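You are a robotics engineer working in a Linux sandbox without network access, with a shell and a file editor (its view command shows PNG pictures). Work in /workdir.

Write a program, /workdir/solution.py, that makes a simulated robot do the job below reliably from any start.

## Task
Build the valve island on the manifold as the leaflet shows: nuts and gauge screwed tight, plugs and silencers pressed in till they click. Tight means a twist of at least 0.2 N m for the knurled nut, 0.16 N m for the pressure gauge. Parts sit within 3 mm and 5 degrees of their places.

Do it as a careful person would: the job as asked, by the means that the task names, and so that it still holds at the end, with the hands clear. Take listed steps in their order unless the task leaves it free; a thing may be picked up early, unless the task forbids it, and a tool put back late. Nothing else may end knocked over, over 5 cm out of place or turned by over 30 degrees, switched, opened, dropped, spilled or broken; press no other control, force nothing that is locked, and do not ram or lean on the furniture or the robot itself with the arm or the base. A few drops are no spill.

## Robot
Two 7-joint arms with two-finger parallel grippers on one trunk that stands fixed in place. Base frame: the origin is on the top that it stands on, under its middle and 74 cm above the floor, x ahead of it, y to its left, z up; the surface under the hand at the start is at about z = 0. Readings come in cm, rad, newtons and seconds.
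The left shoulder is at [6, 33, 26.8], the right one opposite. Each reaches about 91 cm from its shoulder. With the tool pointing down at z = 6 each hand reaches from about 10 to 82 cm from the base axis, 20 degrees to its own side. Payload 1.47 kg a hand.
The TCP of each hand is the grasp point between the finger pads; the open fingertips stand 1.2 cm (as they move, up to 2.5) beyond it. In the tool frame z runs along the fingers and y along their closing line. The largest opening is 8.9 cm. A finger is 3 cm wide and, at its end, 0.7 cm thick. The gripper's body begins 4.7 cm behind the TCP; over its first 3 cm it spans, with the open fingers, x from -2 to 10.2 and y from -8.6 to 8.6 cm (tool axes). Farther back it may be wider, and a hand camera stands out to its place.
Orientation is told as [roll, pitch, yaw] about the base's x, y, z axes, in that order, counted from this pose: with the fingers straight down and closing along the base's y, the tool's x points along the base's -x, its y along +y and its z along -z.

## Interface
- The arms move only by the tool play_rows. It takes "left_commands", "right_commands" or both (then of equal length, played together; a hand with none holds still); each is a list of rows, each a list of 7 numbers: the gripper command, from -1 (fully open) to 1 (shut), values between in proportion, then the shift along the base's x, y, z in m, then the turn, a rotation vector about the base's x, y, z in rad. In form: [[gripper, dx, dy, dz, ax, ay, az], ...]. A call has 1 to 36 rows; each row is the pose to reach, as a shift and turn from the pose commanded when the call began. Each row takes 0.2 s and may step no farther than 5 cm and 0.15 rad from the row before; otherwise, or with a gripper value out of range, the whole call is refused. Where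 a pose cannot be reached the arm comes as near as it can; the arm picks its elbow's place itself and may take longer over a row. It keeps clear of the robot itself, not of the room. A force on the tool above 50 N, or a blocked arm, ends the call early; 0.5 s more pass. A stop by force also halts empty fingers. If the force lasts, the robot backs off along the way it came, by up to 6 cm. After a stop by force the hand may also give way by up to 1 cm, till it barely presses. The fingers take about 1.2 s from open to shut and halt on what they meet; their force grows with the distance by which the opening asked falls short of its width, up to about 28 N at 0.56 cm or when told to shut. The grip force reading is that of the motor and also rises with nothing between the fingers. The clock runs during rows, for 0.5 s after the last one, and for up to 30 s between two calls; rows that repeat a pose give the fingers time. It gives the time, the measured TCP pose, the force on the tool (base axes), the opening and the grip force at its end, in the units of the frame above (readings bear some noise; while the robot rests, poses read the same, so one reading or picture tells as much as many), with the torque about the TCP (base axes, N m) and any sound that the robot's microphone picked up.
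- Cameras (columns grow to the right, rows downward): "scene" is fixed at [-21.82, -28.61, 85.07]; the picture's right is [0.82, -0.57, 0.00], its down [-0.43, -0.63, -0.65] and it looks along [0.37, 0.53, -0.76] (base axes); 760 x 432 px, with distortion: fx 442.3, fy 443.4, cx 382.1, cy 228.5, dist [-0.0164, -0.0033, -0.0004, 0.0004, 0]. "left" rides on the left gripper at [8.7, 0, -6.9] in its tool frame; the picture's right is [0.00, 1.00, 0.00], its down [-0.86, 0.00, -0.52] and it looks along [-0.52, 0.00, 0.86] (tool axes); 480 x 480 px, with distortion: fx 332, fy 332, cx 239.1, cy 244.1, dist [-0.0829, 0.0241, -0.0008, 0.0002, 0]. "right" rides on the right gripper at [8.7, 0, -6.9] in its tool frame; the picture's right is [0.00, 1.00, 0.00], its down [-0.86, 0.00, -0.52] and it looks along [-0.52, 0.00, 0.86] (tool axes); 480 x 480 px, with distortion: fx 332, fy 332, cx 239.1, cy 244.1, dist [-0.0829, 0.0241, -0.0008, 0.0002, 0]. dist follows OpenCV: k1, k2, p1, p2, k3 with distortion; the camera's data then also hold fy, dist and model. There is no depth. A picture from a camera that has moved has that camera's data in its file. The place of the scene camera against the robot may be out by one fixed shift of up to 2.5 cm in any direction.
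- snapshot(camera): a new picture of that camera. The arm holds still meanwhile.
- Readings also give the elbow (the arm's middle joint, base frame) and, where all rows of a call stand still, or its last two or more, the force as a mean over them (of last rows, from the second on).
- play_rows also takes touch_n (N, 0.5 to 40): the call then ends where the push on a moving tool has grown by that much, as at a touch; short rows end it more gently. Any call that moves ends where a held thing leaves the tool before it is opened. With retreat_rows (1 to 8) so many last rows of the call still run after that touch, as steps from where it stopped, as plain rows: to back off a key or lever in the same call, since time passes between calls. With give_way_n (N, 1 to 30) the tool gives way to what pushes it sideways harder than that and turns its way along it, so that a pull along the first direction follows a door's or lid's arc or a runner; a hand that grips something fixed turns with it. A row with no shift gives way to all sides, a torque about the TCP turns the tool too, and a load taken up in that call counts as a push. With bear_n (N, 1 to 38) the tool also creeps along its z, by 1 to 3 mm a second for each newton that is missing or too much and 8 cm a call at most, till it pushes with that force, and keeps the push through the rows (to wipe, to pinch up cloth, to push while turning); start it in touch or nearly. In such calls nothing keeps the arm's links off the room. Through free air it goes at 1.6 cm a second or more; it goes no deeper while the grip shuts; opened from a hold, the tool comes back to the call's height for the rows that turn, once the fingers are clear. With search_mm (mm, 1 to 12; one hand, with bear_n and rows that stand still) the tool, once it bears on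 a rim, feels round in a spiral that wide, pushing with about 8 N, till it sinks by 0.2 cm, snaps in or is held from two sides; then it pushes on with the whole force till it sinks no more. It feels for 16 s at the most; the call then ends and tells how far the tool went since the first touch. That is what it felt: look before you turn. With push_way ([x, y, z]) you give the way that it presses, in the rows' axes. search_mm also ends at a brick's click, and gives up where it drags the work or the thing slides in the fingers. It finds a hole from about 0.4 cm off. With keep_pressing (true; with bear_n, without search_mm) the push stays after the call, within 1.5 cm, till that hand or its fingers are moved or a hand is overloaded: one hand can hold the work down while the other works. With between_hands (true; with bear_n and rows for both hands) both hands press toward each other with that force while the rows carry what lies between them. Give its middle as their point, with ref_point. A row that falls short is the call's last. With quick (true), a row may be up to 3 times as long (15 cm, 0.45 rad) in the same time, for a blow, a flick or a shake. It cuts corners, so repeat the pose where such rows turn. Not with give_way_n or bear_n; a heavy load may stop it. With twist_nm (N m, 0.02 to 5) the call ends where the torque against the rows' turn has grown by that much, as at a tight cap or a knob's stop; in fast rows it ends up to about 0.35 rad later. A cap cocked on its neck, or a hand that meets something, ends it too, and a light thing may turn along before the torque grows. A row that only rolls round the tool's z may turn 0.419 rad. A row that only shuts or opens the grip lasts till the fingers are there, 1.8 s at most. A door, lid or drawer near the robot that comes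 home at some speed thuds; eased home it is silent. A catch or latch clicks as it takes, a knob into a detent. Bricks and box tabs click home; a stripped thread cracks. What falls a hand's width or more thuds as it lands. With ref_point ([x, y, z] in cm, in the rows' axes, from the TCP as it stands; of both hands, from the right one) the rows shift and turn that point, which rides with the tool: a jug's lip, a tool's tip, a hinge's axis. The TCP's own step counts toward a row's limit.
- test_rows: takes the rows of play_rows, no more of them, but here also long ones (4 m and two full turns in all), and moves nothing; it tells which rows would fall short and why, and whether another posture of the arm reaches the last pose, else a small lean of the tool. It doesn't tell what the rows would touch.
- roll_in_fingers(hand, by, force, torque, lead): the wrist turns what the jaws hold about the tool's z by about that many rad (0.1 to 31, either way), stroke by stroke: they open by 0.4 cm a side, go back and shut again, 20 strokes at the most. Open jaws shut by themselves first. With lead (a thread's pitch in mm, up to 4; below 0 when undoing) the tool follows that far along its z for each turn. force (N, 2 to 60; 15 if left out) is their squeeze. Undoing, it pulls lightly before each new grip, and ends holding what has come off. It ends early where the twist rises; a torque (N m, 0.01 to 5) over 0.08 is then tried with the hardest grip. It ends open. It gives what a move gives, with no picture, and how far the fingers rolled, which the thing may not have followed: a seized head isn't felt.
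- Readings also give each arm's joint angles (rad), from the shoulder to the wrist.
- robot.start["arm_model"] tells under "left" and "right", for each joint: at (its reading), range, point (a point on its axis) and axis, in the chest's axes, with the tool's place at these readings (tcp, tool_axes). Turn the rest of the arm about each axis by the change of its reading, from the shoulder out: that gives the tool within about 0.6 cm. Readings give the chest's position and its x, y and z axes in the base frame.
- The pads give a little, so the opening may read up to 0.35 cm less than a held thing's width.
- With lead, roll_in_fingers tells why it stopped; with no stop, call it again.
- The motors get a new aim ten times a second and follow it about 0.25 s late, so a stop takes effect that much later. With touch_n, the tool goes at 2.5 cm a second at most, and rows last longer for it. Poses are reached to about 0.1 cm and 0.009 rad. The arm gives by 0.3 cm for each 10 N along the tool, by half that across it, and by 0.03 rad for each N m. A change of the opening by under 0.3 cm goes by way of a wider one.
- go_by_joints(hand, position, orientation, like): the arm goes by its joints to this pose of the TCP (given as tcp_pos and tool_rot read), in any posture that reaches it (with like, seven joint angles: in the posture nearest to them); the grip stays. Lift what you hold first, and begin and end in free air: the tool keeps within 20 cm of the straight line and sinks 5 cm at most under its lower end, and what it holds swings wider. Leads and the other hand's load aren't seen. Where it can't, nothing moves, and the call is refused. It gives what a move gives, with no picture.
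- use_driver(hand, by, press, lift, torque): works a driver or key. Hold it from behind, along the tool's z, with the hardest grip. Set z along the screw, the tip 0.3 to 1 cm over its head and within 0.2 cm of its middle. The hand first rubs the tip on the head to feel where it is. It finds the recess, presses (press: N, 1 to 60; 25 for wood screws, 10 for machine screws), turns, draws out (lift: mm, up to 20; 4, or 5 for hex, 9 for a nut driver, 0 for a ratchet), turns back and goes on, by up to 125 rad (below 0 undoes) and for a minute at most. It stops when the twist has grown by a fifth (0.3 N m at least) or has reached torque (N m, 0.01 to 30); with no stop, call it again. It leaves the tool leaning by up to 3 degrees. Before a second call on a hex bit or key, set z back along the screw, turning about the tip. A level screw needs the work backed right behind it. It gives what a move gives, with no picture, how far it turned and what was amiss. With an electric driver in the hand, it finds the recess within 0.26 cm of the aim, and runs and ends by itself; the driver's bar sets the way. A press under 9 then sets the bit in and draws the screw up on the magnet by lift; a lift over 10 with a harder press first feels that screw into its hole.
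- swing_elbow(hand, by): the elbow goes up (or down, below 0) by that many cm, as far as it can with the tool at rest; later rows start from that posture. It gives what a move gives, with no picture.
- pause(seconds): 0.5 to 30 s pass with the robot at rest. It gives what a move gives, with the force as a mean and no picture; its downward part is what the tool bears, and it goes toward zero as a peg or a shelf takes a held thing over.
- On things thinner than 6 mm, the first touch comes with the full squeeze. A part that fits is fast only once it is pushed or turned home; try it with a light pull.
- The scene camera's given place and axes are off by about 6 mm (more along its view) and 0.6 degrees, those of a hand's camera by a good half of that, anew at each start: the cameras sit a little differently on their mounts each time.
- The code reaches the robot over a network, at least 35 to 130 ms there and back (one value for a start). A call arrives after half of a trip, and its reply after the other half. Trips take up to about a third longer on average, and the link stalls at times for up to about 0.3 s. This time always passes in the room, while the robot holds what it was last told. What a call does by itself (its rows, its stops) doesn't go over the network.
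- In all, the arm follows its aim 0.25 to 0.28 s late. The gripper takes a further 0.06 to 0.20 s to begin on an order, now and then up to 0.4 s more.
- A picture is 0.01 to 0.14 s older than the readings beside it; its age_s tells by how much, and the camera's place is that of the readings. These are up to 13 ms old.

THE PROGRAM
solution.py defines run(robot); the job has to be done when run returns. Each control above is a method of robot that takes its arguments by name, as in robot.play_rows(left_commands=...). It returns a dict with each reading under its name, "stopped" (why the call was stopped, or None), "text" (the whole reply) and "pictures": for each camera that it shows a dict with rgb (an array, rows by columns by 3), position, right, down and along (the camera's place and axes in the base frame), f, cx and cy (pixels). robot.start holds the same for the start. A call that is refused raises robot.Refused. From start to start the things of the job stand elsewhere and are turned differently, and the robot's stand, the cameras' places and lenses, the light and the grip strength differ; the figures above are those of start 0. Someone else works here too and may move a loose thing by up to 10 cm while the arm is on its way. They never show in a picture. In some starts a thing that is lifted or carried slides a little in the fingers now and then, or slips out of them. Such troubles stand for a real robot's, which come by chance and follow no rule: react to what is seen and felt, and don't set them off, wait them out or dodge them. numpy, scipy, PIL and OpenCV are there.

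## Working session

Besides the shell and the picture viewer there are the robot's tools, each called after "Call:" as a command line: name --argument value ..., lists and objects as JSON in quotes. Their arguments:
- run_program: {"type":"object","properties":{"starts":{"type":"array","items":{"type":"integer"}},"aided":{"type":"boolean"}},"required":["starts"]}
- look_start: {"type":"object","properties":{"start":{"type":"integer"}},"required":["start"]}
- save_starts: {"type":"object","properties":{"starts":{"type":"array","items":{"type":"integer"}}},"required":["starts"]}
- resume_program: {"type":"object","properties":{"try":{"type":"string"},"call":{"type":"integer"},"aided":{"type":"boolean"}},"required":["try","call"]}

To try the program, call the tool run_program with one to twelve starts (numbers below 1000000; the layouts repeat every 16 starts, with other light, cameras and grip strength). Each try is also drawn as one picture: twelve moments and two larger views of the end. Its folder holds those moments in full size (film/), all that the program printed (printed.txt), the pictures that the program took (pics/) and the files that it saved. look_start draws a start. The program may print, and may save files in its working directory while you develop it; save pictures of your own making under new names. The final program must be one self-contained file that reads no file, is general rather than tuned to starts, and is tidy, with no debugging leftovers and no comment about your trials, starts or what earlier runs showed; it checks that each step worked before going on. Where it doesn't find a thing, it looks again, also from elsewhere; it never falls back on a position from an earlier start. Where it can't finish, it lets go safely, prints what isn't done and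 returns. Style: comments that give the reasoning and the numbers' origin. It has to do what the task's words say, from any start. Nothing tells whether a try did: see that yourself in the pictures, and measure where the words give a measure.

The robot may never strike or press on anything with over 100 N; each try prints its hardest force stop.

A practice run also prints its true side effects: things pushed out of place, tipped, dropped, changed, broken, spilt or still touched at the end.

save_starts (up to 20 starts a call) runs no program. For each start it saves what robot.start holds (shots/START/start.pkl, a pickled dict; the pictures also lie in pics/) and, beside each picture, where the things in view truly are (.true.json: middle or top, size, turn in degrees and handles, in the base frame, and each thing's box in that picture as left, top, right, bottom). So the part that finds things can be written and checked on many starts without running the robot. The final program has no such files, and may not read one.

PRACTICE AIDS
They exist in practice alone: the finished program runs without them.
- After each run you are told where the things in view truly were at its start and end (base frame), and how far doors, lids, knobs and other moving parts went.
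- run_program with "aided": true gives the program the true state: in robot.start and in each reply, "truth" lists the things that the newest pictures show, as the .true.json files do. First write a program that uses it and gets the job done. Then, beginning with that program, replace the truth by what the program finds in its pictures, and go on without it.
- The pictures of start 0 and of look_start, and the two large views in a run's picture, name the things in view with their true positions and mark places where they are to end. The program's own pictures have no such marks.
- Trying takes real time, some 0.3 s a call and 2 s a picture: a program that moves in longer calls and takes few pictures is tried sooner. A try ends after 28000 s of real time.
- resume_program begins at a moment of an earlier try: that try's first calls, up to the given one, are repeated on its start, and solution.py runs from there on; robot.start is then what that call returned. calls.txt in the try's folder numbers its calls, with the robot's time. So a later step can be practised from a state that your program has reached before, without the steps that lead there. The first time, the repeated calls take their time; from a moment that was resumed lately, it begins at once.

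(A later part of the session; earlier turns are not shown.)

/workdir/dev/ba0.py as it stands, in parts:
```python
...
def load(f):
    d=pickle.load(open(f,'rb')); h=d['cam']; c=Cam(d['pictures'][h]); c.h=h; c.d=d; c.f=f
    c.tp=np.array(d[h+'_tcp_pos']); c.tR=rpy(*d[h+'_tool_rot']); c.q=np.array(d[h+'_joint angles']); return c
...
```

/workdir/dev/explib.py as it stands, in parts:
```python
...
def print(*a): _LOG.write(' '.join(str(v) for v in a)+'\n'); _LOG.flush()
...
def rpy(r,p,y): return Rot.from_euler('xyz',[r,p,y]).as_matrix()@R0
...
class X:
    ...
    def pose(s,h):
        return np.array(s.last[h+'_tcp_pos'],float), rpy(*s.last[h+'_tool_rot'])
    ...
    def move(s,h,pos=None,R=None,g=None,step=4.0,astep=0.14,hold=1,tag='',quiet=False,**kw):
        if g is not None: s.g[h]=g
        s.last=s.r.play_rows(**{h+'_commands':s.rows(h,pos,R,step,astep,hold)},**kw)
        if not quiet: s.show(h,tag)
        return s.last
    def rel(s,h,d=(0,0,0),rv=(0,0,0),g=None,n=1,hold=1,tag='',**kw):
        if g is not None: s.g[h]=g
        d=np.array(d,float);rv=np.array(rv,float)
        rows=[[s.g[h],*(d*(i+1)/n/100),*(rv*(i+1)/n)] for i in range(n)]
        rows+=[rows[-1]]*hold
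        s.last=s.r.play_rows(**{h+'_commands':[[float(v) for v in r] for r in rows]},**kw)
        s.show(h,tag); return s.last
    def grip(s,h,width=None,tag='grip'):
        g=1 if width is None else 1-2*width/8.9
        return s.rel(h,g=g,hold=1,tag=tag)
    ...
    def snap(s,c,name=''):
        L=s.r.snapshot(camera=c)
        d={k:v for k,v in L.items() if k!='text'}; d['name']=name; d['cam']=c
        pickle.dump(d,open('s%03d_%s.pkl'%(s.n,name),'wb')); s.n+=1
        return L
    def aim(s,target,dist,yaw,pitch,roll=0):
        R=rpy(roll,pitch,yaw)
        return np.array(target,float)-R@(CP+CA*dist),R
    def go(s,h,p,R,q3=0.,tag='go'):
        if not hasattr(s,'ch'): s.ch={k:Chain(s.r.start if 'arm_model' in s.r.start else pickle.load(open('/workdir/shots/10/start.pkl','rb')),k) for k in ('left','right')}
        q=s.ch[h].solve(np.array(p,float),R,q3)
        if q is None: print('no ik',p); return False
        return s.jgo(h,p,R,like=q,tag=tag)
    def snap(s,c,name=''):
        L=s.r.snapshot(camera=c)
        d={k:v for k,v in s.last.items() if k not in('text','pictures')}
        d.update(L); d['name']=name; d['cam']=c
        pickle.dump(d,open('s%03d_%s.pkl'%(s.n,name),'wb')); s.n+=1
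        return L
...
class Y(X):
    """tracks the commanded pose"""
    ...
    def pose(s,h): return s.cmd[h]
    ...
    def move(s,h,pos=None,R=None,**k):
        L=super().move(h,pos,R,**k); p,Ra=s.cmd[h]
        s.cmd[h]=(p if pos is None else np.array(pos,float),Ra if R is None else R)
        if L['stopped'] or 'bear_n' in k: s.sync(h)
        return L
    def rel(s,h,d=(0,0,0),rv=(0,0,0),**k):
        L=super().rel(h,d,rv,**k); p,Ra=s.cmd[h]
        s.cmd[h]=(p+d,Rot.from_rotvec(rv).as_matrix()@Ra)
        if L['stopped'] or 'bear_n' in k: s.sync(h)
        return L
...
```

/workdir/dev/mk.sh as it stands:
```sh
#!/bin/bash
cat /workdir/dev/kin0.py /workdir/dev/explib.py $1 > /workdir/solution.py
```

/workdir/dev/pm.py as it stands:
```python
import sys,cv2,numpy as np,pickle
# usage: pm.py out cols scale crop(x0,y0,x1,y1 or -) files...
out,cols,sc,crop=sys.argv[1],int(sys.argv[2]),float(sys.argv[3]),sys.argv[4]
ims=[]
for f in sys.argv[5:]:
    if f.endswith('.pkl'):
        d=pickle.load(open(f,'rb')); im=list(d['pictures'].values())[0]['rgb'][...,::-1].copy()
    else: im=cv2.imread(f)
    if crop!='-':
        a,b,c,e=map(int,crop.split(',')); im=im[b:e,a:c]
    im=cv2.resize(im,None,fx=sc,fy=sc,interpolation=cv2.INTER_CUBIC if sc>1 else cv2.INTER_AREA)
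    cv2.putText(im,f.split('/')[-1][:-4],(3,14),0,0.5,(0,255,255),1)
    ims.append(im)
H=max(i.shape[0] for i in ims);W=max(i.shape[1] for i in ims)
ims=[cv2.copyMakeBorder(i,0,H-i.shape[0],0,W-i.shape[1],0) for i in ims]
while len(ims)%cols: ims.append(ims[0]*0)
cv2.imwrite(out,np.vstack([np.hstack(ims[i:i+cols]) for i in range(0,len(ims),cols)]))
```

```bash
cd /workdir/runs/010_start10; cut -c1-250 log.txt | grep -v "back t\|grip t"; python /workdir/dev/pm.py /tmp/a.png 3 1.2 - s*.pkl
```

```text
 t 521.9 r [18.47, 19.01, 22.85] [0.0, 0.003, -1.574] F [-0.7, 1.1, 0.8] T [0.01, 0.0, -0.01] op 8.87 gf 0.0  
go t 524.1 r [20.37, 18.83, 19.16] [0.0, -0.251, -3.142] F [0.1, -0.3, 0.2] T [0.0, 0.01, 0.01] op 8.87 gf 0.1  
 t 525.3 r [20.44, 18.77, 11.23] [0.002, -0.251, -3.142] F [0.0, 0.1, -0.4] T [-0.04, -0.02, 0.01] op 8.87 gf 0.1  
[('white silencer', None), ('white silencer', None)]
 t 526.7 r [20.31, 18.76, 21.18] [0.0, -0.249, -3.142] F [-0.2, 0.5, -0.5] T [0.0, -0.01, -0.02] op 8.87 gf 0.1  
go t 531.1 r [18.37, 18.83, 20.04] [-0.004, 0.002, -1.572] F [-0.1, -0.1, 0.3] T [-0.03, 0.01, -0.02] op 0.0 gf 14.9  
 t 532.9 r [18.4, 18.85, 10.07] [-0.003, 0.0, -1.574] F [0.3, 0.1, 0.3] T [0.02, -0.05, 0.02] op 0.0 gf 14.5  
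 t 533.9 r [18.4, 18.81, 9.01] [-0.003, 0.0, -1.574] F [0.1, 0.3, -0.1] T [0.01, 0.0, -0.01] op 0.0 gf 14.8  
touch t 535.4 r [18.41, 18.82, 8.34] [-0.003, 0.0, -1.574] F [-0.1, 0.2, 0.7] T [0.02, 0.0, 0.0] op 0.0 gf 14.8 stopped in row 5 (right hand): the force on the tool changed by as much as was asked; the commanded pose now lies on the row's line, as fa
  step t 536.5 r [18.37, 18.8, 8.34] [-0.002, 0.002, -1.574] F [1.1, 0.4, 2.9] T [0.02, -0.01, 0.0] op 0.0 gf 16.7  
  step t 537.7 r [18.37, 18.8, 8.34] [-0.002, 0.003, -1.572] F [0.3, 1.0, 3.9] T [0.01, -0.01, -0.02] op 0.0 gf 17.1  
  step t 538.9 r [18.37, 18.83, 8.33] [-0.002, 0.0, -1.575] F [0.6, -0.6, 7.2] T [-0.04, 0.0, -0.01] op 0.0 gf 17.1  
  step t 540.0 r [18.36, 18.85, 8.33] [-0.002, 0.0, -1.572] F [0.6, -2.9, 10.2] T [-0.1, 0.02, 0.02] op 0.0 gf 16.4  
  step t 541.2 r [18.37, 18.86, 8.33] [-0.002, 0.001, -1.572] F [0.4, -2.9, 11.2] T [-0.09, 0.0, 0.0] op 0.0 gf 17.5  
  step t 542.4 r [18.36, 18.9, 8.35] [-0.002, 0.001, -1.572] F [-1.8, -3.7, 13.5] T [-0.13, 0.03, 0.02] op 0.0 gf 17.0  
  step t 543.5 r [18.37, 18.94, 8.34] [-0.002, 0.001, -1.572] F [-0.8, -4.5, 14.9] T [-0.14, 0.02, 0.0] op 0.0 gf 17.1  
  step t 544.7 r [18.38, 18.98, 8.33] [-0.002, 0.001, -1.572] F [-2.1, -6.2, 16.7] T [-0.2, 0.04, 0.0] op 0.0 gf 16.6  
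  step t 545.9 r [18.39, 19.02, 8.33] [-0.002, 0.001, -1.572] F [-1.8, -7.6, 18.0] T [-0.23, 0.07, -0.01] op 0.0 gf 17.3  
  step t 547.0 r [18.4, 19.03, 8.32] [-0.002, 0.003, -1.572] F [-1.5, -7.2, 19.4] T [-0.25, 0.05, -0.01] op 0.0 gf 17.5  
  step t 548.2 r [18.41, 19.06, 8.32] [-0.002, 0.005, -1.572] F [-0.4, -6.6, 23.9] T [-0.26, 0.0, 0.0] op 0.0 gf 17.1  
  step t 549.4 r [18.39, 19.11, 8.33] [-0.002, 0.007, -1.572] F [-2.3, -6.9, 24.4] T [-0.25, 0.09, -0.01] op 0.0 gf 16.8  
  step t 550.5 r [18.41, 19.15, 8.33] [0.0, 0.007, -1.572] F [-0.7, -6.4, 25.2] T [-0.29, 0.01, 0.02] op 0.0 gf 16.7  
  step t 551.7 r [18.43, 19.17, 8.32] [0.0, 0.007, -1.574] F [-1.0, -7.5, 27.4] T [-0.34, 0.06, 0.01] op 0.0 gf 16.7  
  step t 552.9 r [18.44, 19.2, 8.31] [0.0, 0.009, -1.573] F [-2.3, -7.6, 30.2] T [-0.3, 0.03, 0.01] op 0.0 gf 16.5  
  step t 554.0 r [18.43, 19.21, 8.33] [0.0, 0.009, -1.573] F [-1.6, -8.3, 31.2] T [-0.41, 0.03, -0.05] op 0.0 gf 17.3  
  step t 555.2 r [18.45, 19.26, 8.33] [0.0, 0.009, -1.573] F [-1.8, -9.2, 34.1] T [-0.44, 0.06, -0.02] op 0.0 gf 16.7  
  step t 556.4 r [18.45, 19.32, 8.31] [0.0, 0.007, -1.573] F [-2.3, -10.2, 35.7] T [-0.49, 0.06, -0.01] op 0.0 gf 17.1  
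  step t 557.5 r [18.47, 19.34, 8.31] [0.002, 0.01, -1.573] F [-2.5, -8.8, 36.2] T [-0.47, 0.07, 0.01] op 0.0 gf 17.5  
  step t 558.7 r [18.5, 19.42, 8.33] [0.002, 0.007, -1.575] F [-1.7, -11.3, 38.0] T [-0.51, 0.08, 0.0] op 0.0 gf 17.4  
  step t 559.8 r [18.51, 19.45, 8.33] [0.003, 0.01, -1.574] F [-0.5, -8.8, 38.4] T [-0.54, 0.06, -0.02] op 0.0 gf 16.6  
 t 561.5 r [18.52, 18.94, 17.96] [-0.003, 0.002, -1.574] F [0.0, 0.9, 0.0] T [-0.04, -0.02, 0.0] op 0.0 gf 14.7  
go t 566.0 r [20.39, 18.85, 19.21] [-0.001, -0.25, -3.14] F [0.2, 1.1, -0.8] T [0.01, 0.0, -0.01] op 8.88 gf 0.1  
 t 567.1 r [20.25, 18.86, 11.24] [0.0, -0.25, 3.142] F [-0.2, 0.1, 0.1] T [-0.01, -0.04, -0.02] op 8.88 gf 0.0  
[('white silencer', None), ('white silencer', None)]
 t 568.5 r [20.1, 18.59, 21.22] [-0.002, -0.25, 3.142] F [-0.7, 0.4, 0.4] T [-0.01, 0.02, -0.02] op 8.88 gf 0.0  
go t 570.4 r [24.33, -11.0, 20.77] [-0.003, -0.248, 3.142] F [1.2, -1.0, 0.0] T [-0.02, 0.0, 0.0] op 8.88 gf 0.1  
 t 571.7 r [24.43, -10.74, 12.72] [-0.002, -0.248, -3.14] F [0.0, 0.2, -0.3] T [0.02, 0.02, -0.02] op 8.88 gf 0.2  
[('white silencer', None)]
 t 573.1 r [24.4, -11.03, 22.84] [-0.002, -0.246, -3.141] F [-0.2, 0.0, 0.4] T [0.0, -0.01, 0.0] op 8.88 gf 0.1  
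```

View /tmp/a.png

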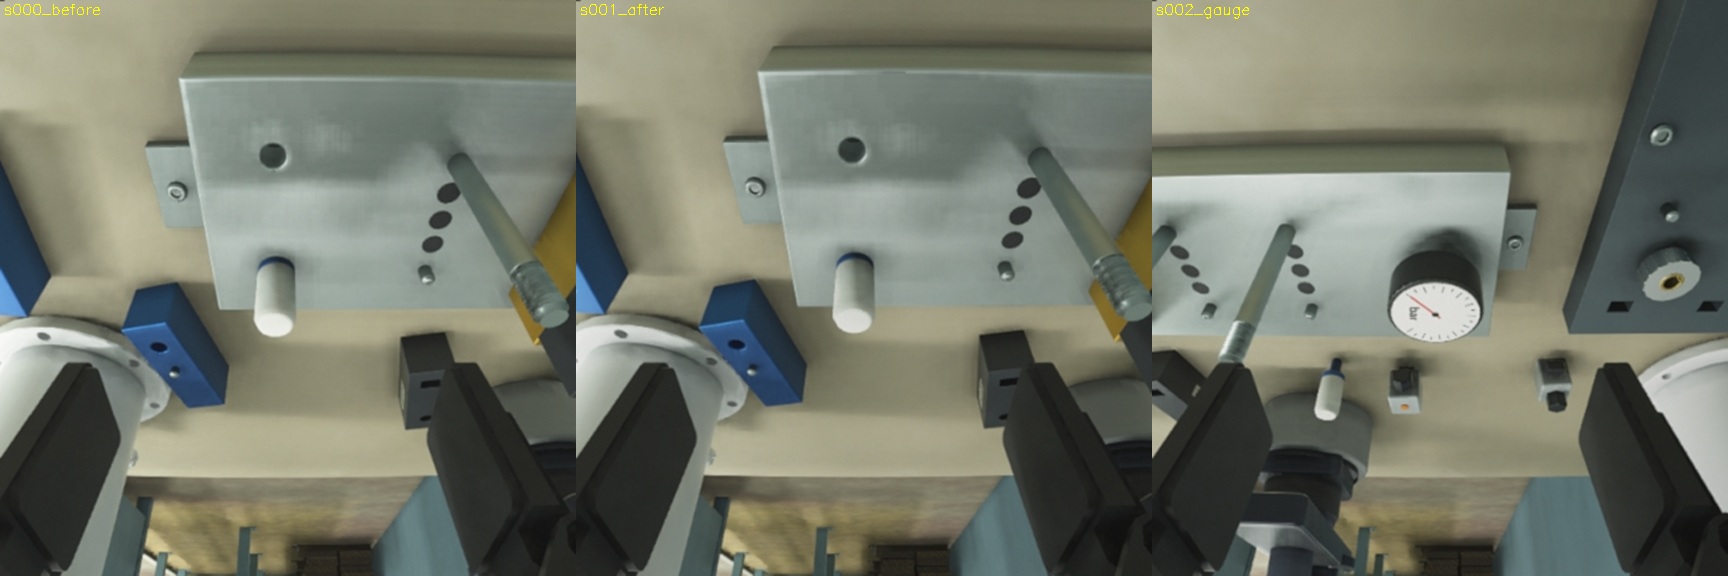

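```bash
cd /workdir; cat > dev/e10.py <<'EOF'
def run(robot):
    x=Y(robot); pi=math.pi; h='right'
    x.g[h]=-1; x.rel(h,(0,0,5),n=2)
    R=rpy(0,0,pi/2*3); x.grip(h,3.2); x.go(h,[18.4,18.8,20],R); x.move(h,[18.4,18.8,7],R);x.move(h,[18.4,18.8,6.5],R); x.grip(h)
    for i in range(8):
        L=x.rel(h,(0,0,0.12),hold=3,tag='  pull')
        if L[h+'_ft_force'][2]<-7: break
    x.move(h,[18.4,18.8,6.5],R); x.grip(h,3.2); x.rel(h,(0,0,14),n=4)
    R=rpy(0,0,pi); p=np.array([9.5,-3.6,4.9]); x.grip(h,3.6); x.go(h,p+[8,0,16],R); x.move(h,p+[8,0,3],R); x.snap(h,'pre'); x.move(h,p+[2,0,3],R); x.move(h,p+[0,0,3],R); x.snap(h,'pre2'); x.move(h,p,R,step=1); x.grip(h); x.rel(h,(0,0,3),n=2); x.rel(h,(8,0,13),n=5)
    R=rpy(0,0,pi/2*3); x.go(h,[23.6,18.8,20],R); x.move(h,[23.6,18.8,8.6],R); x.move(h,[23.6,18.8,8.2],R); x.snap(h,'over')
    x.rel(h,(0,0,-1.4),n=7,hold=2,tag='in')
    for f in (4,8,12,16,20,24):
        L=x.rel(h,hold=6,bear_n=f,tag='bear%d'%f)
        if 'heard' in L['text']: break
    x.rel(h,hold=2,tag='still')
    for i in range(8):
        L=x.rel(h,(0,0,0.15),hold=3,tag='  pull')
        if L[h+'_ft_force'][2]<-7: break
    x.rel(h,(0,0,-0.15*i),hold=1); x.grip(h,3.2); x.rel(h,(0,0,14),n=4); x.snap(h,'done')
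EOF
dev/mk.sh dev/e10.py
```

```text
(no output)
```

Call:
resume_program --try "runs/009_start10" --call 290

```text
start 10: the program ran to its end; ended at 569 s after 37 calls; force stops 0; side effects: none; picture: runs/011_start10/film.png
truly, at the start (base frame, cm): blue lift valve middle [20.0, 32.1, 1.8], turned 85.0 degrees; black coil middle [6.7, 9.2, 1.4], turned 101.0 degrees; gold stroke valve middle [44.3, 55.3, 1.8], turned 67.0 degrees; black coil middle [24.8, 60.5, 1.4], turned 2.0 degrees; black coil middle [39.6, 42.8, 1.4], turned 76.0 degrees; blue lift valve middle [10.5, 24.5, 1.8], turned -76.0 degrees; black coil middle [30.8, 36.3, 1.4], turned 173.0 degrees; knurled nut middle [29.6, -22.0, 2.8], turned -88.0 degrees; grey plug middle [9.0, -19.4, 1.8], turned 94.0 degrees; knurled nut middle [21.0, -22.3, 2.8], turned -87.0 degrees; grey plug middle [9.0, -8.7, 1.6], turned 93.0 degrees; knurled nut middle [21.5, -30.5, 2.8], turned -54.0 degrees; grey plug middle [40.1, -29.5, 1.6], turned 135.0 degrees; knurled nut middle [26.1, -35.5, 2.8], turned -79.0 degrees; grey plug middle [30.6, -45.8, 1.6], turned 36.0 degrees; white silencer middle [33.3, -10.0, 2.3], turned 33.0 degrees
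truly, at the end (base frame, cm): blue lift valve middle [20.0, 32.1, 1.8], turned 85.0 degrees; black coil middle [6.7, 9.2, 1.4], turned 101.0 degrees; gold stroke valve middle [20.8, 6.8, 4.6], turned -90.0 degrees; black coil middle [24.8, 60.5, 1.4], turned 2.0 degrees; gold stroke valve middle [7.4, 53.1, 1.8], turned 152.0 degrees; black coil middle [21.2, 6.8, 7.2], turned -90.0 degrees; blue lift valve middle [10.5, 24.5, 1.8], turned -76.0 degrees; black coil middle [30.8, 36.3, 1.4], turned 173.0 degrees; knurled nut middle [23.4, 6.8, 9.4], turned 178.0 degrees; grey plug middle [9.0, -19.4, 1.8], turned 94.0 degrees; knurled nut middle [21.0, -22.3, 2.8], turned -87.0 degrees; grey plug middle [9.0, -8.7, 1.6], turned 93.0 degrees; knurled nut middle [21.5, -30.5, 2.8], turned -54.0 degrees; grey plug middle [18.3, 6.8, 9.4], turned -90.0 degrees; knurled nut middle [26.1, -35.5, 2.8], turned -79.0 degrees; grey plug middle [30.6, -45.8, 1.6], turned 36.0 degrees
```

```bash
cd /workdir/runs/011_start10; cut -c1-300 log.txt; python /workdir/dev/pm.py /tmp/a.png 4 0.9 - s*.pkl
```

```text
 t 521.9 r [18.47, 19.01, 22.85] [0.0, 0.003, -1.574] F [-0.7, 1.1, 0.8] T [0.01, 0.0, -0.01] op 8.87 gf 0.0  
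grip t 523.6 r [18.44, 19.0, 22.83] [0.0, 0.003, -1.574] F [-0.4, 1.1, -0.1] T [0.01, 0.01, 0.01] op 3.22 gf 0.0  
go t 524.5 r [18.42, 18.78, 19.99] [0.0, 0.002, -1.574] F [0.0, -0.5, -0.7] T [-0.02, 0.01, 0.01] op 3.22 gf 0.0  
 t 526.0 r [18.36, 18.64, 6.99] [-0.002, 0.003, -1.574] F [0.4, -0.1, -0.2] T [0.02, -0.01, -0.01] op 3.22 gf 0.1  
 t 527.0 r [18.36, 18.67, 6.52] [0.0, 0.003, -1.574] F [0.4, -0.9, 0.1] T [0.02, 0.0, 0.04] op 3.22 gf 0.1  
grip t 528.6 r [18.39, 18.67, 6.52] [0.0, 0.003, -1.574] F [0.7, -1.1, 0.9] T [-0.01, -0.01, 0.02] op 1.55 gf 22.7  
  pull t 529.9 r [18.39, 18.68, 6.52] [0.0, 0.002, -1.574] F [1.8, -2.6, -2.1] T [-0.04, -0.03, 0.02] op 1.55 gf 22.9  
  pull t 531.3 r [18.39, 18.68, 6.52] [0.0, 0.002, -1.574] F [1.9, -2.0, -4.6] T [-0.03, -0.04, 0.01] op 1.55 gf 23.1  
  pull t 532.7 r [18.39, 18.67, 6.52] [0.0, 0.003, -1.574] F [1.2, 1.2, -8.6] T [0.02, -0.06, 0.0] op 1.55 gf 23.1  
 t 533.6 r [18.39, 18.68, 6.52] [0.0, 0.0, -1.574] F [0.6, -3.3, 0.6] T [-0.07, -0.04, -0.01] op 1.55 gf 22.5  
grip t 536.0 r [18.39, 18.68, 6.52] [0.0, 0.002, -1.574] F [-0.4, 0.3, -0.3] T [-0.02, 0.0, -0.02] op 3.15 gf 0.1  
 t 537.5 r [18.48, 18.94, 20.6] [0.0, 0.002, -1.574] F [0.2, -0.5, 0.0] T [0.03, -0.03, -0.02] op 3.15 gf 0.1  
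grip t 538.7 r [18.48, 18.94, 20.58] [0.0, 0.002, -1.574] F [1.0, 0.8, 0.1] T [0.02, 0.0, 0.0] op 3.56 gf 0.0  
go t 541.0 r [17.54, -3.6, 20.96] [0.002, 0.002, 3.138] F [0.4, 0.6, 0.3] T [0.06, -0.02, 0.04] op 3.56 gf 0.1  
 t 542.6 r [17.4, -3.59, 7.93] [0.004, 0.0, 3.139] F [0.2, 0.1, 0.0] T [-0.02, 0.04, 0.02] op 3.56 gf 0.0  
 t 543.8 r [11.4, -3.54, 7.91] [0.002, 0.002, 3.139] F [-0.8, -0.2, 0.3] T [0.02, -0.04, 0.02] op 3.56 gf 0.1  
 t 544.8 r [9.45, -3.64, 7.87] [0.004, 0.002, 3.139] F [0.4, 0.1, -1.1] T [0.0, 0.02, 0.0] op 3.56 gf 0.0  
 t 546.2 r [9.48, -3.6, 4.94] [0.004, 0.002, 3.139] F [-0.5, 0.5, 0.8] T [-0.01, -0.03, 0.01] op 3.56 gf 0.1  
grip t 547.8 r [9.48, -3.6, 4.95] [0.004, 0.002, 3.139] F [0.0, 0.3, 0.6] T [0.03, -0.02, -0.02] op 1.58 gf 23.1  
 t 548.9 r [9.49, -3.61, 7.84] [0.004, 0.002, 3.139] F [0.6, -0.3, -0.2] T [-0.01, -0.03, 0.0] op 1.58 gf 23.0  
 t 550.7 r [17.71, -3.6, 21.08] [0.004, 0.002, 3.139] F [0.1, -0.6, 0.0] T [0.0, 0.03, -0.01] op 1.58 gf 23.2  
go t 553.1 r [23.64, 18.85, 20.0] [-0.003, 0.0, -1.573] F [0.2, 0.1, -0.4] T [-0.03, 0.01, 0.02] op 1.58 gf 22.6  
 t 554.5 r [23.56, 18.67, 8.46] [-0.003, 0.0, -1.576] F [-0.5, 0.3, 0.8] T [0.0, -0.01, 0.01] op 1.58 gf 23.6  
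 t 555.5 r [23.54, 18.72, 8.15] [-0.003, 0.0, -1.574] F [0.0, 0.0, -0.5] T [0.02, -0.02, 0.0] op 1.58 gf 23.0  
in t 557.9 r [23.62, 18.83, 6.83] [-0.003, 0.0, -1.574] F [1.0, -0.6, 0.7] T [-0.02, -0.03, 0.02] op 1.58 gf 22.9  
bear4 t 559.9 r [23.62, 18.79, 6.35] [-0.002, -0.002, -1.574] F [-0.6, -3.3, 3.9] T [-0.08, -0.04, 0.03] op 1.58 gf 22.4  ['heard: snap']
still t 561.1 r [23.62, 18.79, 6.35] [-0.003, -0.002, -1.574] F [-0.9, -2.8, 3.5] T [-0.05, 0.0, 0.03] op 1.58 gf 22.8  
  pull t 562.5 r [23.62, 18.79, 6.35] [-0.003, 0.0, -1.574] F [-0.7, -0.5, 0.2] T [0.0, -0.01, 0.0] op 1.58 gf 22.6  
  pull t 563.8 r [23.63, 18.79, 6.35] [-0.005, -0.002, -1.574] F [-3.5, -0.1, -5.0] T [0.05, -0.07, 0.0] op 1.58 gf 23.3  
  pull t 565.2 r [23.63, 18.79, 6.35] [-0.005, -0.002, -1.574] F [-2.5, 1.2, -7.2] T [0.04, 0.0, -0.01] op 1.58 gf 22.9  
 t 566.2 r [23.62, 18.79, 6.35] [-0.003, 0.0, -1.574] F [-2.1, -0.5, -4.0] T [-0.04, 0.0, 0.03] op 1.58 gf 23.2  
grip t 567.5 r [23.61, 18.87, 6.44] [-0.003, 0.0, -1.574] F [0.2, -0.3, -0.8] T [-0.03, 0.02, 0.0] op 3.16 gf 0.0  
 t 569.1 r [23.72, 18.87, 20.4] [-0.003, 0.0, -1.574] F [0.9, -0.5, -0.7] T [0.03, 0.01, -0.01] op 3.16 gf 0.0  
```

View /tmp/a.png

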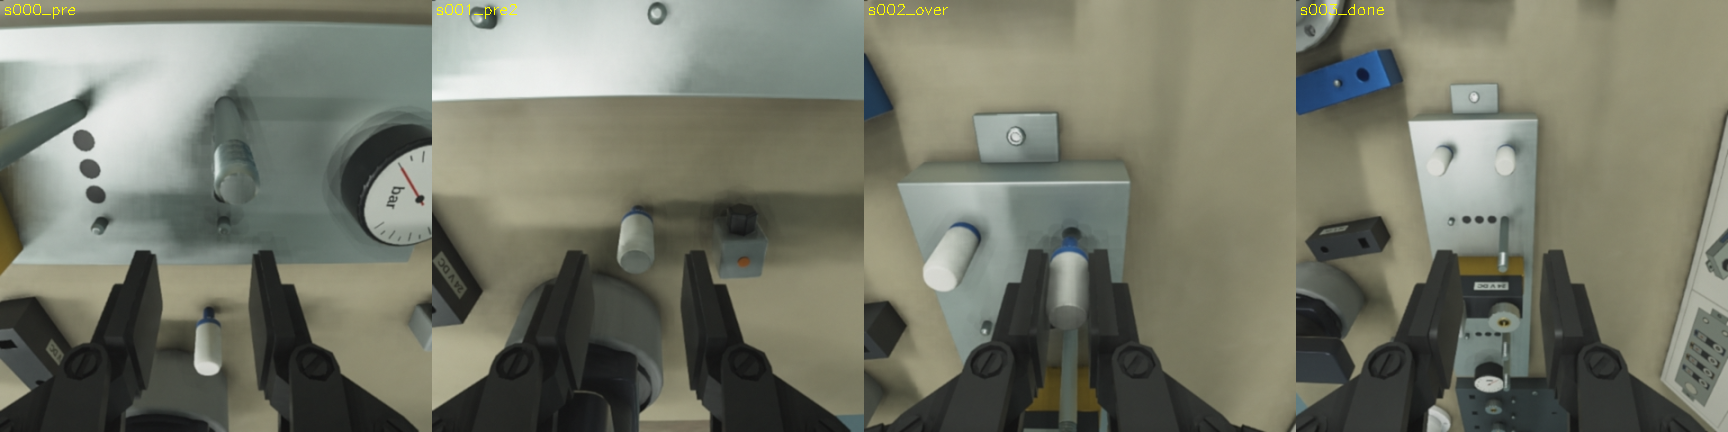

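```bash
cd /workdir
python - <<'EOF'
import json,glob
f=sorted(glob.glob('/workdir/shots/5/pics/*.true.json'))
print(f)
d=json.load(open(f[0])); print(json.dumps(d)[:1500])
for s in range(16):
    seen={}
    for f in glob.glob(f'/workdir/shots/{s}/pics/*.true.json'):
        d=json.load(open(f)); d=d if isinstance(d,list) else d.get('things',d)
        for o in d:
            k=[v for kk,v in o.items() if kk.startswith('middle')][0]
            seen[(o['name'],tuple(k))]=o
    odd=[{k:v for k,v in o.items() if 'box' not in k} for o in seen.values() if any('tilt' in k for k in o)]
    print(s,len(seen),odd)
EOF
```

```text
['/workdir/shots/5/pics/000_left.true.json', '/workdir/shots/5/pics/000_right.true.json', '/workdir/shots/5/pics/000_scene.true.json']
{"time_s": 0.0, "things": [{"name": "blue lift valve", "centre": [40.2, 52.2, 1.8], "size": [2.6, 8.9, 3.5], "yaw": -54.0, "tilt": 0, "foot_top_z": [0.0, 3.5], "box": [360, 156, 410, 221]}, {"name": "black coil", "centre": [41.3, 40.9, 1.4], "size": [2.8, 7.6, 2.8], "yaw": -14.0, "tilt": 0, "foot_top_z": [0.0, 2.8], "box": [270, 174, 333, 214]}, {"name": "gold stroke valve", "centre": [11.4, 54.3, 1.8], "size": [2.6, 8.9, 3.5], "yaw": -127.0, "tilt": 0, "foot_top_z": [0.0, 3.5]}, {"name": "black coil", "centre": [42.6, 26.0, 1.4], "size": [2.8, 7.6, 2.8], "yaw": 62.0, "tilt": 0, "foot_top_z": [0.0, 2.8], "box": [169, 171, 212, 233]}, {"name": "gold stroke valve", "centre": [62.6, 46.9, 1.8], "size": [2.6, 8.9, 3.5], "yaw": -180.0, "tilt": 0, "foot_top_z": [0.0, 3.5], "box": [295, 301, 351, 324]}, {"name": "black coil", "centre": [50.4, 64.1, 1.4], "size": [2.8, 7.6, 2.8], "yaw": -58.0, "tilt": 0, "foot_top_z": [0.0, 2.8], "box": [426, 225, 464, 278]}, {"name": "blue lift valve", "centre": [28.3, 70.1, 1.8], "size": [2.6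, 8.9, 3.5], "yaw": 153.0, "tilt": 0, "foot_top_z": [0.0, 3.5]}, {"name": "black coil", "centre": [19.3, 42.8, 1.4], "size": [2.8, 7.6, 2.8], "yaw": 176.0, "tilt": 0, "foot_top_z": [0.0, 2.8], "box": [297, -5, 379, 20]}, {"name": "knurled nut", "centre": [37.7, -2.2, 2.8], "size": [2.6, 2.6, 1.6], "yaw": -91.0, "tilt": 0, "foot_top_z": [2.0, 3.6]}, {"name": "grey plug", "centre": [17.8, 30.2, 1.6], "size": [2.2, 3.5, 3.2], "yaw": 49.0, "tilt": 0, "foot_top_z": Traceback (most recent call last):
  File "<stdin>", line 10, in <module>
IndexError: list index out of range
```

```bash
cd /workdir; python dev/pm.py /tmp/a.png 3 0.8 - $(for s in 0 1 2 3 4 5 6 7 8 9 10 11 12 13 14 15; do ls shots/$s/pics/*scene.png | head -1; done); ls shots/0/pics
```

```text
000_left.json
000_left.png
000_left.true.json
000_right.json
000_right.png
000_right.true.json
000_scene.json
000_scene.png
000_scene.true.json
```

View /tmp/a.png

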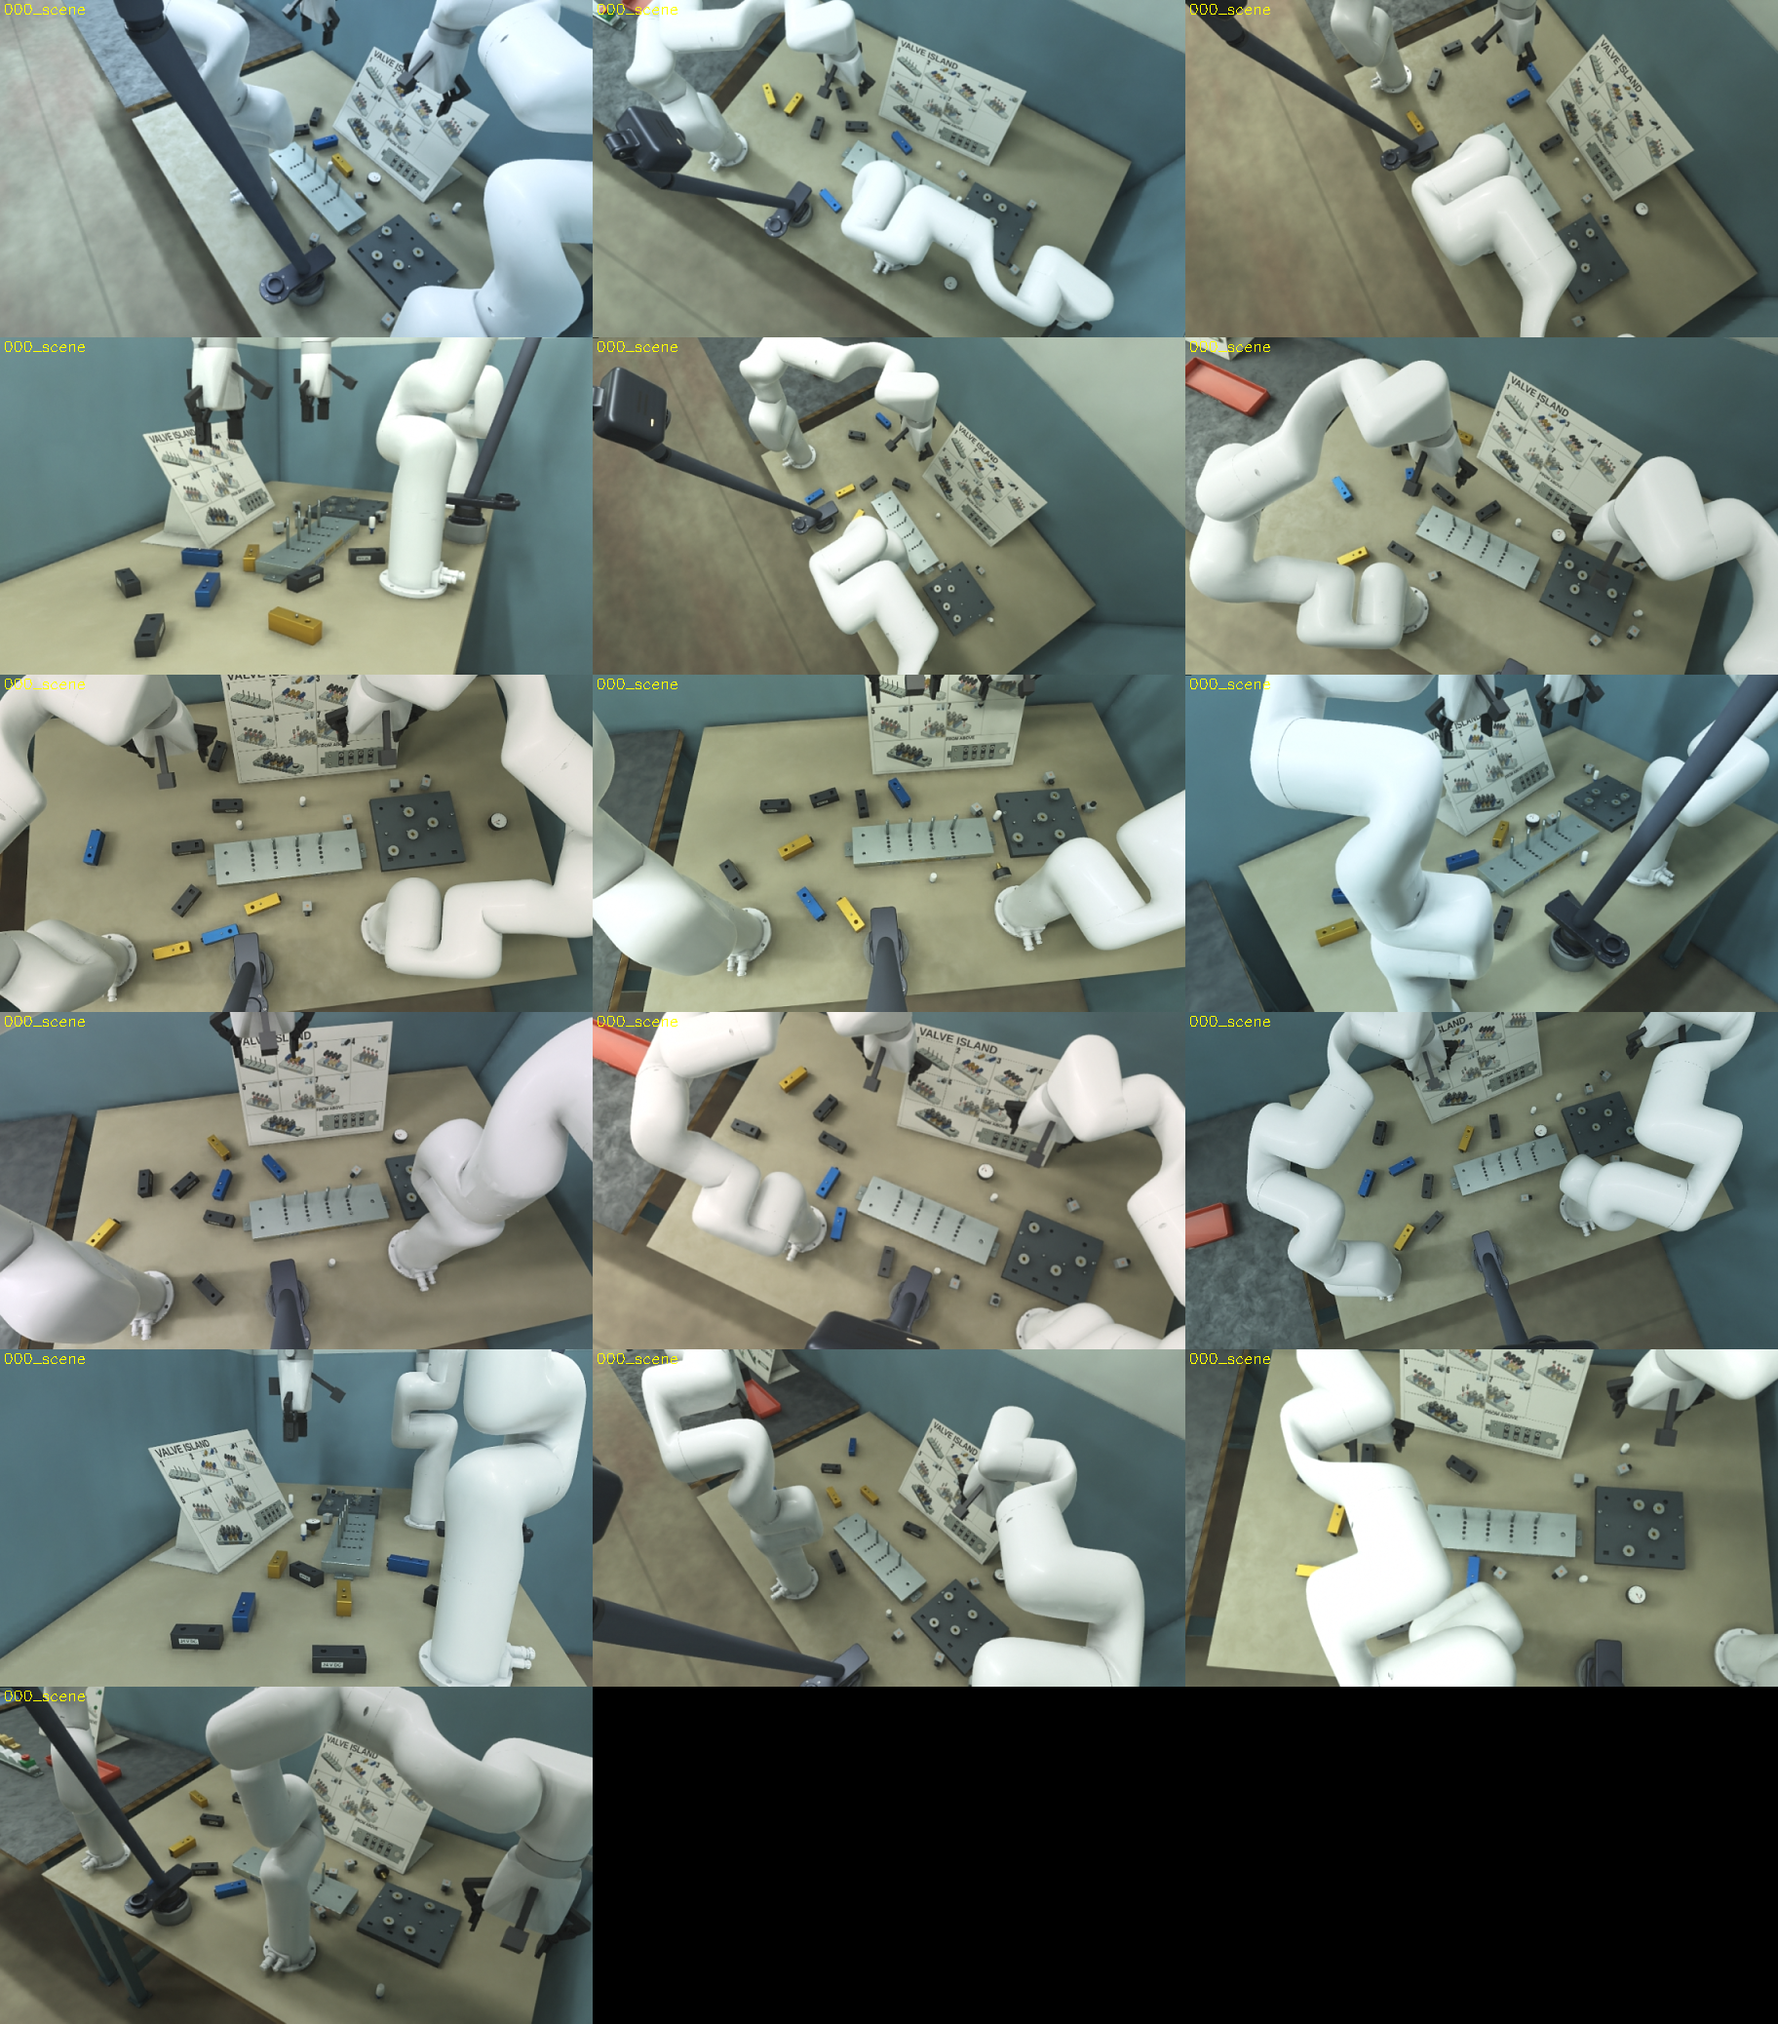

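```bash
cd /workdir; python - <<'EOF'
import json,glob,pickle,numpy as np
allp={}
for s in range(16):
    seen={}
    for f in glob.glob(f'/workdir/shots/{s}/pics/*.true.json'):
        for o in json.load(open(f))['things']:
            seen[(o['name'],tuple(o['centre']))]=o
    st=pickle.load(open(f'shots/{s}/start.pkl','rb'))
    allp[s]=list(seen.values())
    print(s,len(seen),'L',st['left_tcp_pos'],st['left_tool_rot'][2],np.round(st['left_joint angles'],1),'R',st['right_tcp_pos'],np.round(st['right_joint angles'],1))
    for o in seen.values():
        c=o['centre']
        dm=np.hypot(c[0]-2,c[1]); db=np.hypot(c[0]-6,abs(c[1])-33)
        if dm<13 or db<13 or o['tilt']>3: print('     ',o['name'],c,o['yaw'],o['tilt'],o['size'],'mast %.1f base %.1f'%(dm,db))
pickle.dump(allp,open('dev/layouts.pkl','wb'))
st=pickle.load(open(f'shots/0/start.pkl','rb'));print(st['arm_model']['right']['range'],st['arm_model']['left']['range']); print(st['text'][:1500])
EOF
```

```text
0 16 L [37.2, 46.07, 35.58] 0.0 [-0.7 -0.5  0.2  2.1  0.1  1.5  2.6] R [38.46, 7.37, 36.03] [ 0.8  0.2  0.1  1.5 -0.   1.5 -2.2]
      grey plug [8.9, 8.0, 1.6] -60.0 0 [2.2, 3.5, 3.2] mast 10.6 base 25.2
1 16 L [31.94, -2.6, 37.71] 0.0 [ 0.6 -0.1  0.3  1.7  0.   1.5 -2.2] R [6.83, -73.04, 35.47] [-1.4 -0.3 -0.1  1.9 -0.   1.5  1.6]
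      blue lift valve [8.8, -7.0, 1.8] 164.0 0 [2.6, 8.9, 3.5] mast 9.8 base 26.2
      grey plug [18.6, -15.3, 1.1] -168.0 90 [2.2, 3.5, 3.2] mast 22.6 base 21.7
2 16 L [31.96, -2.44, 38.95] 0.0 [ 0.6 -0.1  0.3  1.7  0.   1.6 -2.2] R [6.87, -73.06, 38.94] [-1.5 -0.2 -0.   1.8 -0.   1.6  1.6]
      black coil [11.7, -5.4, 1.4] -60.0 0 [2.8, 7.6, 2.8] mast 11.1 base 28.2
      gold stroke valve [4.6, 12.5, 1.8] -176.0 0 [2.6, 8.9, 3.5] mast 12.8 base 20.5
      grey plug [41.9, -48.4, 1.8] -21.0 90 [2.2, 3.5, 3.2] mast 62.7 base 39.1
3 16 L [40.4, 45.43, 28.1] 0.0 [-0.7 -0.4  0.3  2.3  0.1  1.3  2.7] R [38.7, 6.04, 29.38] [ 0.8  0.1  0.1  1.7 -0.   1.3 -2.3]
4 16 L [38.8, -5.22, 33.49] 0.0 [ 0.7  0.1  0.1  1.6 -0.   1.4 -2.3] R [6.85, -73.04, 34.86] [-1.5 -0.3 -0.   2.  -0.   1.4  1.6]
      gold stroke valve [12.4, -6.5, 1.8] 120.0 0 [2.6, 8.9, 3.5] mast 12.3 base 27.3
      blue lift valve [2.0, 11.9, 1.8] 94.0 0 [2.6, 8.9, 3.5] mast 11.9 base 21.5
5 16 L [32.66, 32.77, 36.07] 0.0 [ 1.1 -1.  -0.6  2.2 -0.5  1.8 -2.5] R [31.8, -3.96, 37.53] [ 0.7 -0.3  0.1  1.9  0.   1.5 -2.3]
      grey plug [17.8, 30.2, 1.6] 49.0 0 [2.2, 3.5, 3.2] mast 34.1 base 12.1
      grey plug [22.5, -16.6, 1.1] -112.0 36 [2.2, 3.5, 3.2] mast 26.4 base 23.3
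6 16 L [38.4, 7.79, 34.48] 0.0 [ 0.7 -0.2 -0.   1.9 -0.   1.4 -2.5] R [36.84, -27.95, 37.6] [ 1.3 -0.8 -0.7  2.1 -0.5  1.7 -2.4]
      blue lift valve [8.9, 6.8, 1.8] -170.0 0 [2.6, 8.9, 3.5] mast 9.7 base 26.4
      grey plug [42.2, -41.6, 1.1] 106.0 90 [2.2, 3.5, 3.2] mast 57.8 base 37.2
7 16 L [38.53, -6.87, 36.5] 0.0 [ 0.8  0.1  0.1  1.5 -0.   1.5 -2.2] R [54.95, -33.02, 21.61] [ 1.8 -0.8 -1.5  1.9 -0.8  1.4 -2.6]
      gold stroke valve [8.6, 7.9, 1.8] 122.0 0 [2.6, 8.9, 3.5] mast 10.3 base 25.2
      grey plug [32.8, -58.7, 1.8] 171.0 90 [2.2, 3.5, 3.2] mast 66.3 base 37.1
8 16 L [31.91, 2.83, 38.96] 0.0 [ 0.8 -0.3  0.1  1.8  0.   1.6 -2.3] R [36.17, -28.91, 32.43] [ 1.2 -0.9 -0.7  2.3 -0.5  1.6 -2.4]
      black coil [8.1, -8.7, 1.4] 76.0 0 [2.8, 7.6, 2.8] mast 10.6 base 24.4
      black coil [11.7, 24.3, 1.4] -59.0 0 [2.8, 7.6, 2.8] mast 26.2 base 10.4
9 16 L [39.04, -2.89, 37.67] 0.002 [ 0.8  0.1  0.1  1.6 -0.   1.5 -2.3] R [8.98, -72.94, 31.94] [-1.3 -0.3 -0.1  2.1 -0.   1.4  1.7]
10 16 L [40.47, 22.43, 32.95] 0.002 [ 1.5 -0.7 -0.8  2.1 -0.5  1.5 -2.4] R [37.61, -10.9, 34.42] [ 1.  -0.3 -0.3  2.  -0.1  1.4 -2.4]
      black coil [6.7, 9.2, 1.4] 101.0 0 [2.8, 7.6, 2.8] mast 10.3 base 23.8
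      blue lift valve [10.5, 24.5, 1.8] -76.0 0 [2.6, 8.9, 3.5] mast 25.9 base 9.6
      grey plug [9.0, -19.4, 1.8] 94.0 90 [2.2, 3.5, 3.2] mast 20.6 base 13.9
      grey plug [9.0, -8.7, 1.6] 93.0 0 [2.2, 3.5, 3.2] mast 11.2 base 24.5
11 16 L [50.72, -0.15, 29.45] 0.0 [ 0.3  0.3  0.4  1.5 -0.1  1.4 -2.4] R [35.96, -53.02, 35.7] [-0.9 -0.4  0.3  2.1  0.1  1.5  2.4]
      gold stroke valve [13.9, 23.1, 1.8] -139.0 0 [2.6, 8.9, 3.5] mast 26.0 base 12.7
12 16 L [38.99, -3.7, 28.6] 0.0 [ 0.8  0.1  0.1  1.8 -0.   1.3 -2.3] R [6.83, -73.05, 31.56] [-1.5 -0.3 -0.   2.1 -0.   1.3  1.6]
      blue lift valve [12.8, 2.0, 1.8] 77.0 0 [2.6, 8.9, 3.5] mast 11.0 base 31.7
      grey plug [42.1, -50.9, 1.1] 128.0 90 [2.2, 3.5, 3.2] mast 64.8 base 40.3
13 16 L [18.6, 71.0, 36.85] 0.0 [-1.2 -0.3 -0.1  1.9 -0.   1.5  1.9] R [46.26, 1.59, 31.84] [ 0.6  0.2  0.2  1.6 -0.   1.4 -2.4]
14 16 L [39.74, 48.9, 29.62] 0.0 [-0.6 -0.4  0.1  2.2  0.   1.3  2.7] R [46.29, 0.3, 35.76] [ 0.6  0.2  0.2  1.5 -0.   1.5 -2.4]
      grey plug [45.2, 4.7, 1.1] 109.0 90 [2.2, 3.5, 3.2] mast 43.5 base 48.3
15 16 L [46.26, -1.77, 30.04] 0.0 [ 0.6  0.2  0.1  1.6 -0.   1.4 -2.4] R [6.86, -73.05, 31.28] [-1.4 -0.3 -0.1  2.1 -0.   1.3  1.6]
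      blue lift valve [4.0, 10.3, 1.8] -64.0 0 [2.6, 8.9, 3.5] mast 10.5 base 22.8
      grey plug [18.8, -34.4, 1.6] -25.0 0 [2.2, 3.5, 3.2] mast 38.3 base 12.9
[[-3.05433, 3.05433], [-2.02458, 2.05949], [-3.05433, 3.05433], [-0.05236, 3.15905], [-3.05433, 3.05433], [-1.65806, 3.10669], [-3.05433, 3.05433]] [[-3.05433, 3.05433], [-2.02458, 2.05949], [-3.05433, 3.05433], [-0.05236, 3.15905], [-3.05433, 3.05433], [-1.65806, 3.10669], [-3.05433, 3.05433]]
time: 0.0
left_tcp_pos: [37.2, 46.07, 35.58]
left_tool_rot: [0.0, 0.0, 0.0]
left_ft_force: [0.1, 0.2, 0.2]
left_torque: [0.01, -0.03, -0.03]
left_opening: 8.9
left_grip_force: 0.1
left_joint angles: [-0.656, -0.48, 0.194, 2.121, 0.089, 1.494, 2.649]
left_elbow: [-0.74, 26.61, 55.08]
right_tcp_pos: [38.46, 7.37, 36.03]
right_tool_rot: [0.0, 0.0, 0.0]
right_ft_force: [0.7, -0.2, 0.8]
right_torque: [-0.02, 0.01, 0.02]
right_opening: 8.88
right_grip_force: 0.1
right_joint angles: [0.829, 0.15, 0.072, 1.48, -0.01, 1.511, -2.241]
right_elbow: [12.26, -25.72, 54.95]
chest position: [-0.0, -0.0, 26.79]
chest axes: [[1.0, 0.0, 0.0], [0.0, 1.0, 0.0], [0.0, 0.0, 1.0]]
```

```bash
cd /workdir; cat > dev/e11.py <<'EOF'
def run(robot):
    x=Y(robot); pi=math.pi; h='right'
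    x.g[h]=-1; x.rel(h,(0,0,8),n=2)
    for k,(t,d,yaw,pitch) in enumerate([((2,0,8),32,pi,-0.25),((2,0,8),32,pi-0.9,-0.3),((0,0,30),36,pi-0.6,-0.6),((2,0,8),30,pi,0.2),((2,0,8),30,pi-1.3,-0.35)]):
        p,R=x.aim(t,d,yaw,pitch)
        if x.go(h,p,R): x.snap(h,'mast')
    def probe(tag,p0,R,d,n=34,g=None):
        p,Ra=x.pose(h); rv=Rot.from_matrix(R@Ra.T).as_rotvec(); rows=[[x.g[h] if g is None else g,*((np.array(p0)+np.array(d)*i-p)/100),*rv] for i in range(n)]
        try:
            L=robot.test_rows(**{h+'_commands':[[float(v) for v in r] for r in rows]}); print(tag,p0,d,{k:v for k,v in L.items() if k not in('text','pictures')},L['text'][:600])
        except robot.Refused as e: print(tag,'refused',e)
    for yaw in (pi,pi/2,0.0):
        R=rpy(0,0,yaw); x.go(h,[30,-4,26],R)
        for g in (-1,0):
            x.rel(h,g=g)
            for z in (3.3,12,24):
                probe('mast yaw%.1f g%d'%(yaw,g),[20 if yaw else 26,0,z],R,(-0.5,0,0))
        probe('side yaw%.1f'%yaw,[5,-18,3.3],R,(0,0.5,0))
        probe('own yaw%.1f'%yaw,[28,-33,3.3],R,(-0.6,0,0))
        probe('other yaw%.1f'%yaw,[14,15,3.3],R,(-0.2,0.5,0))
        probe('arm yaw%.1f'%yaw,[34,5,30],R,(0,0.7,0))
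EOF
dev/mk.sh dev/e11.py
```

```text
(no output)
```

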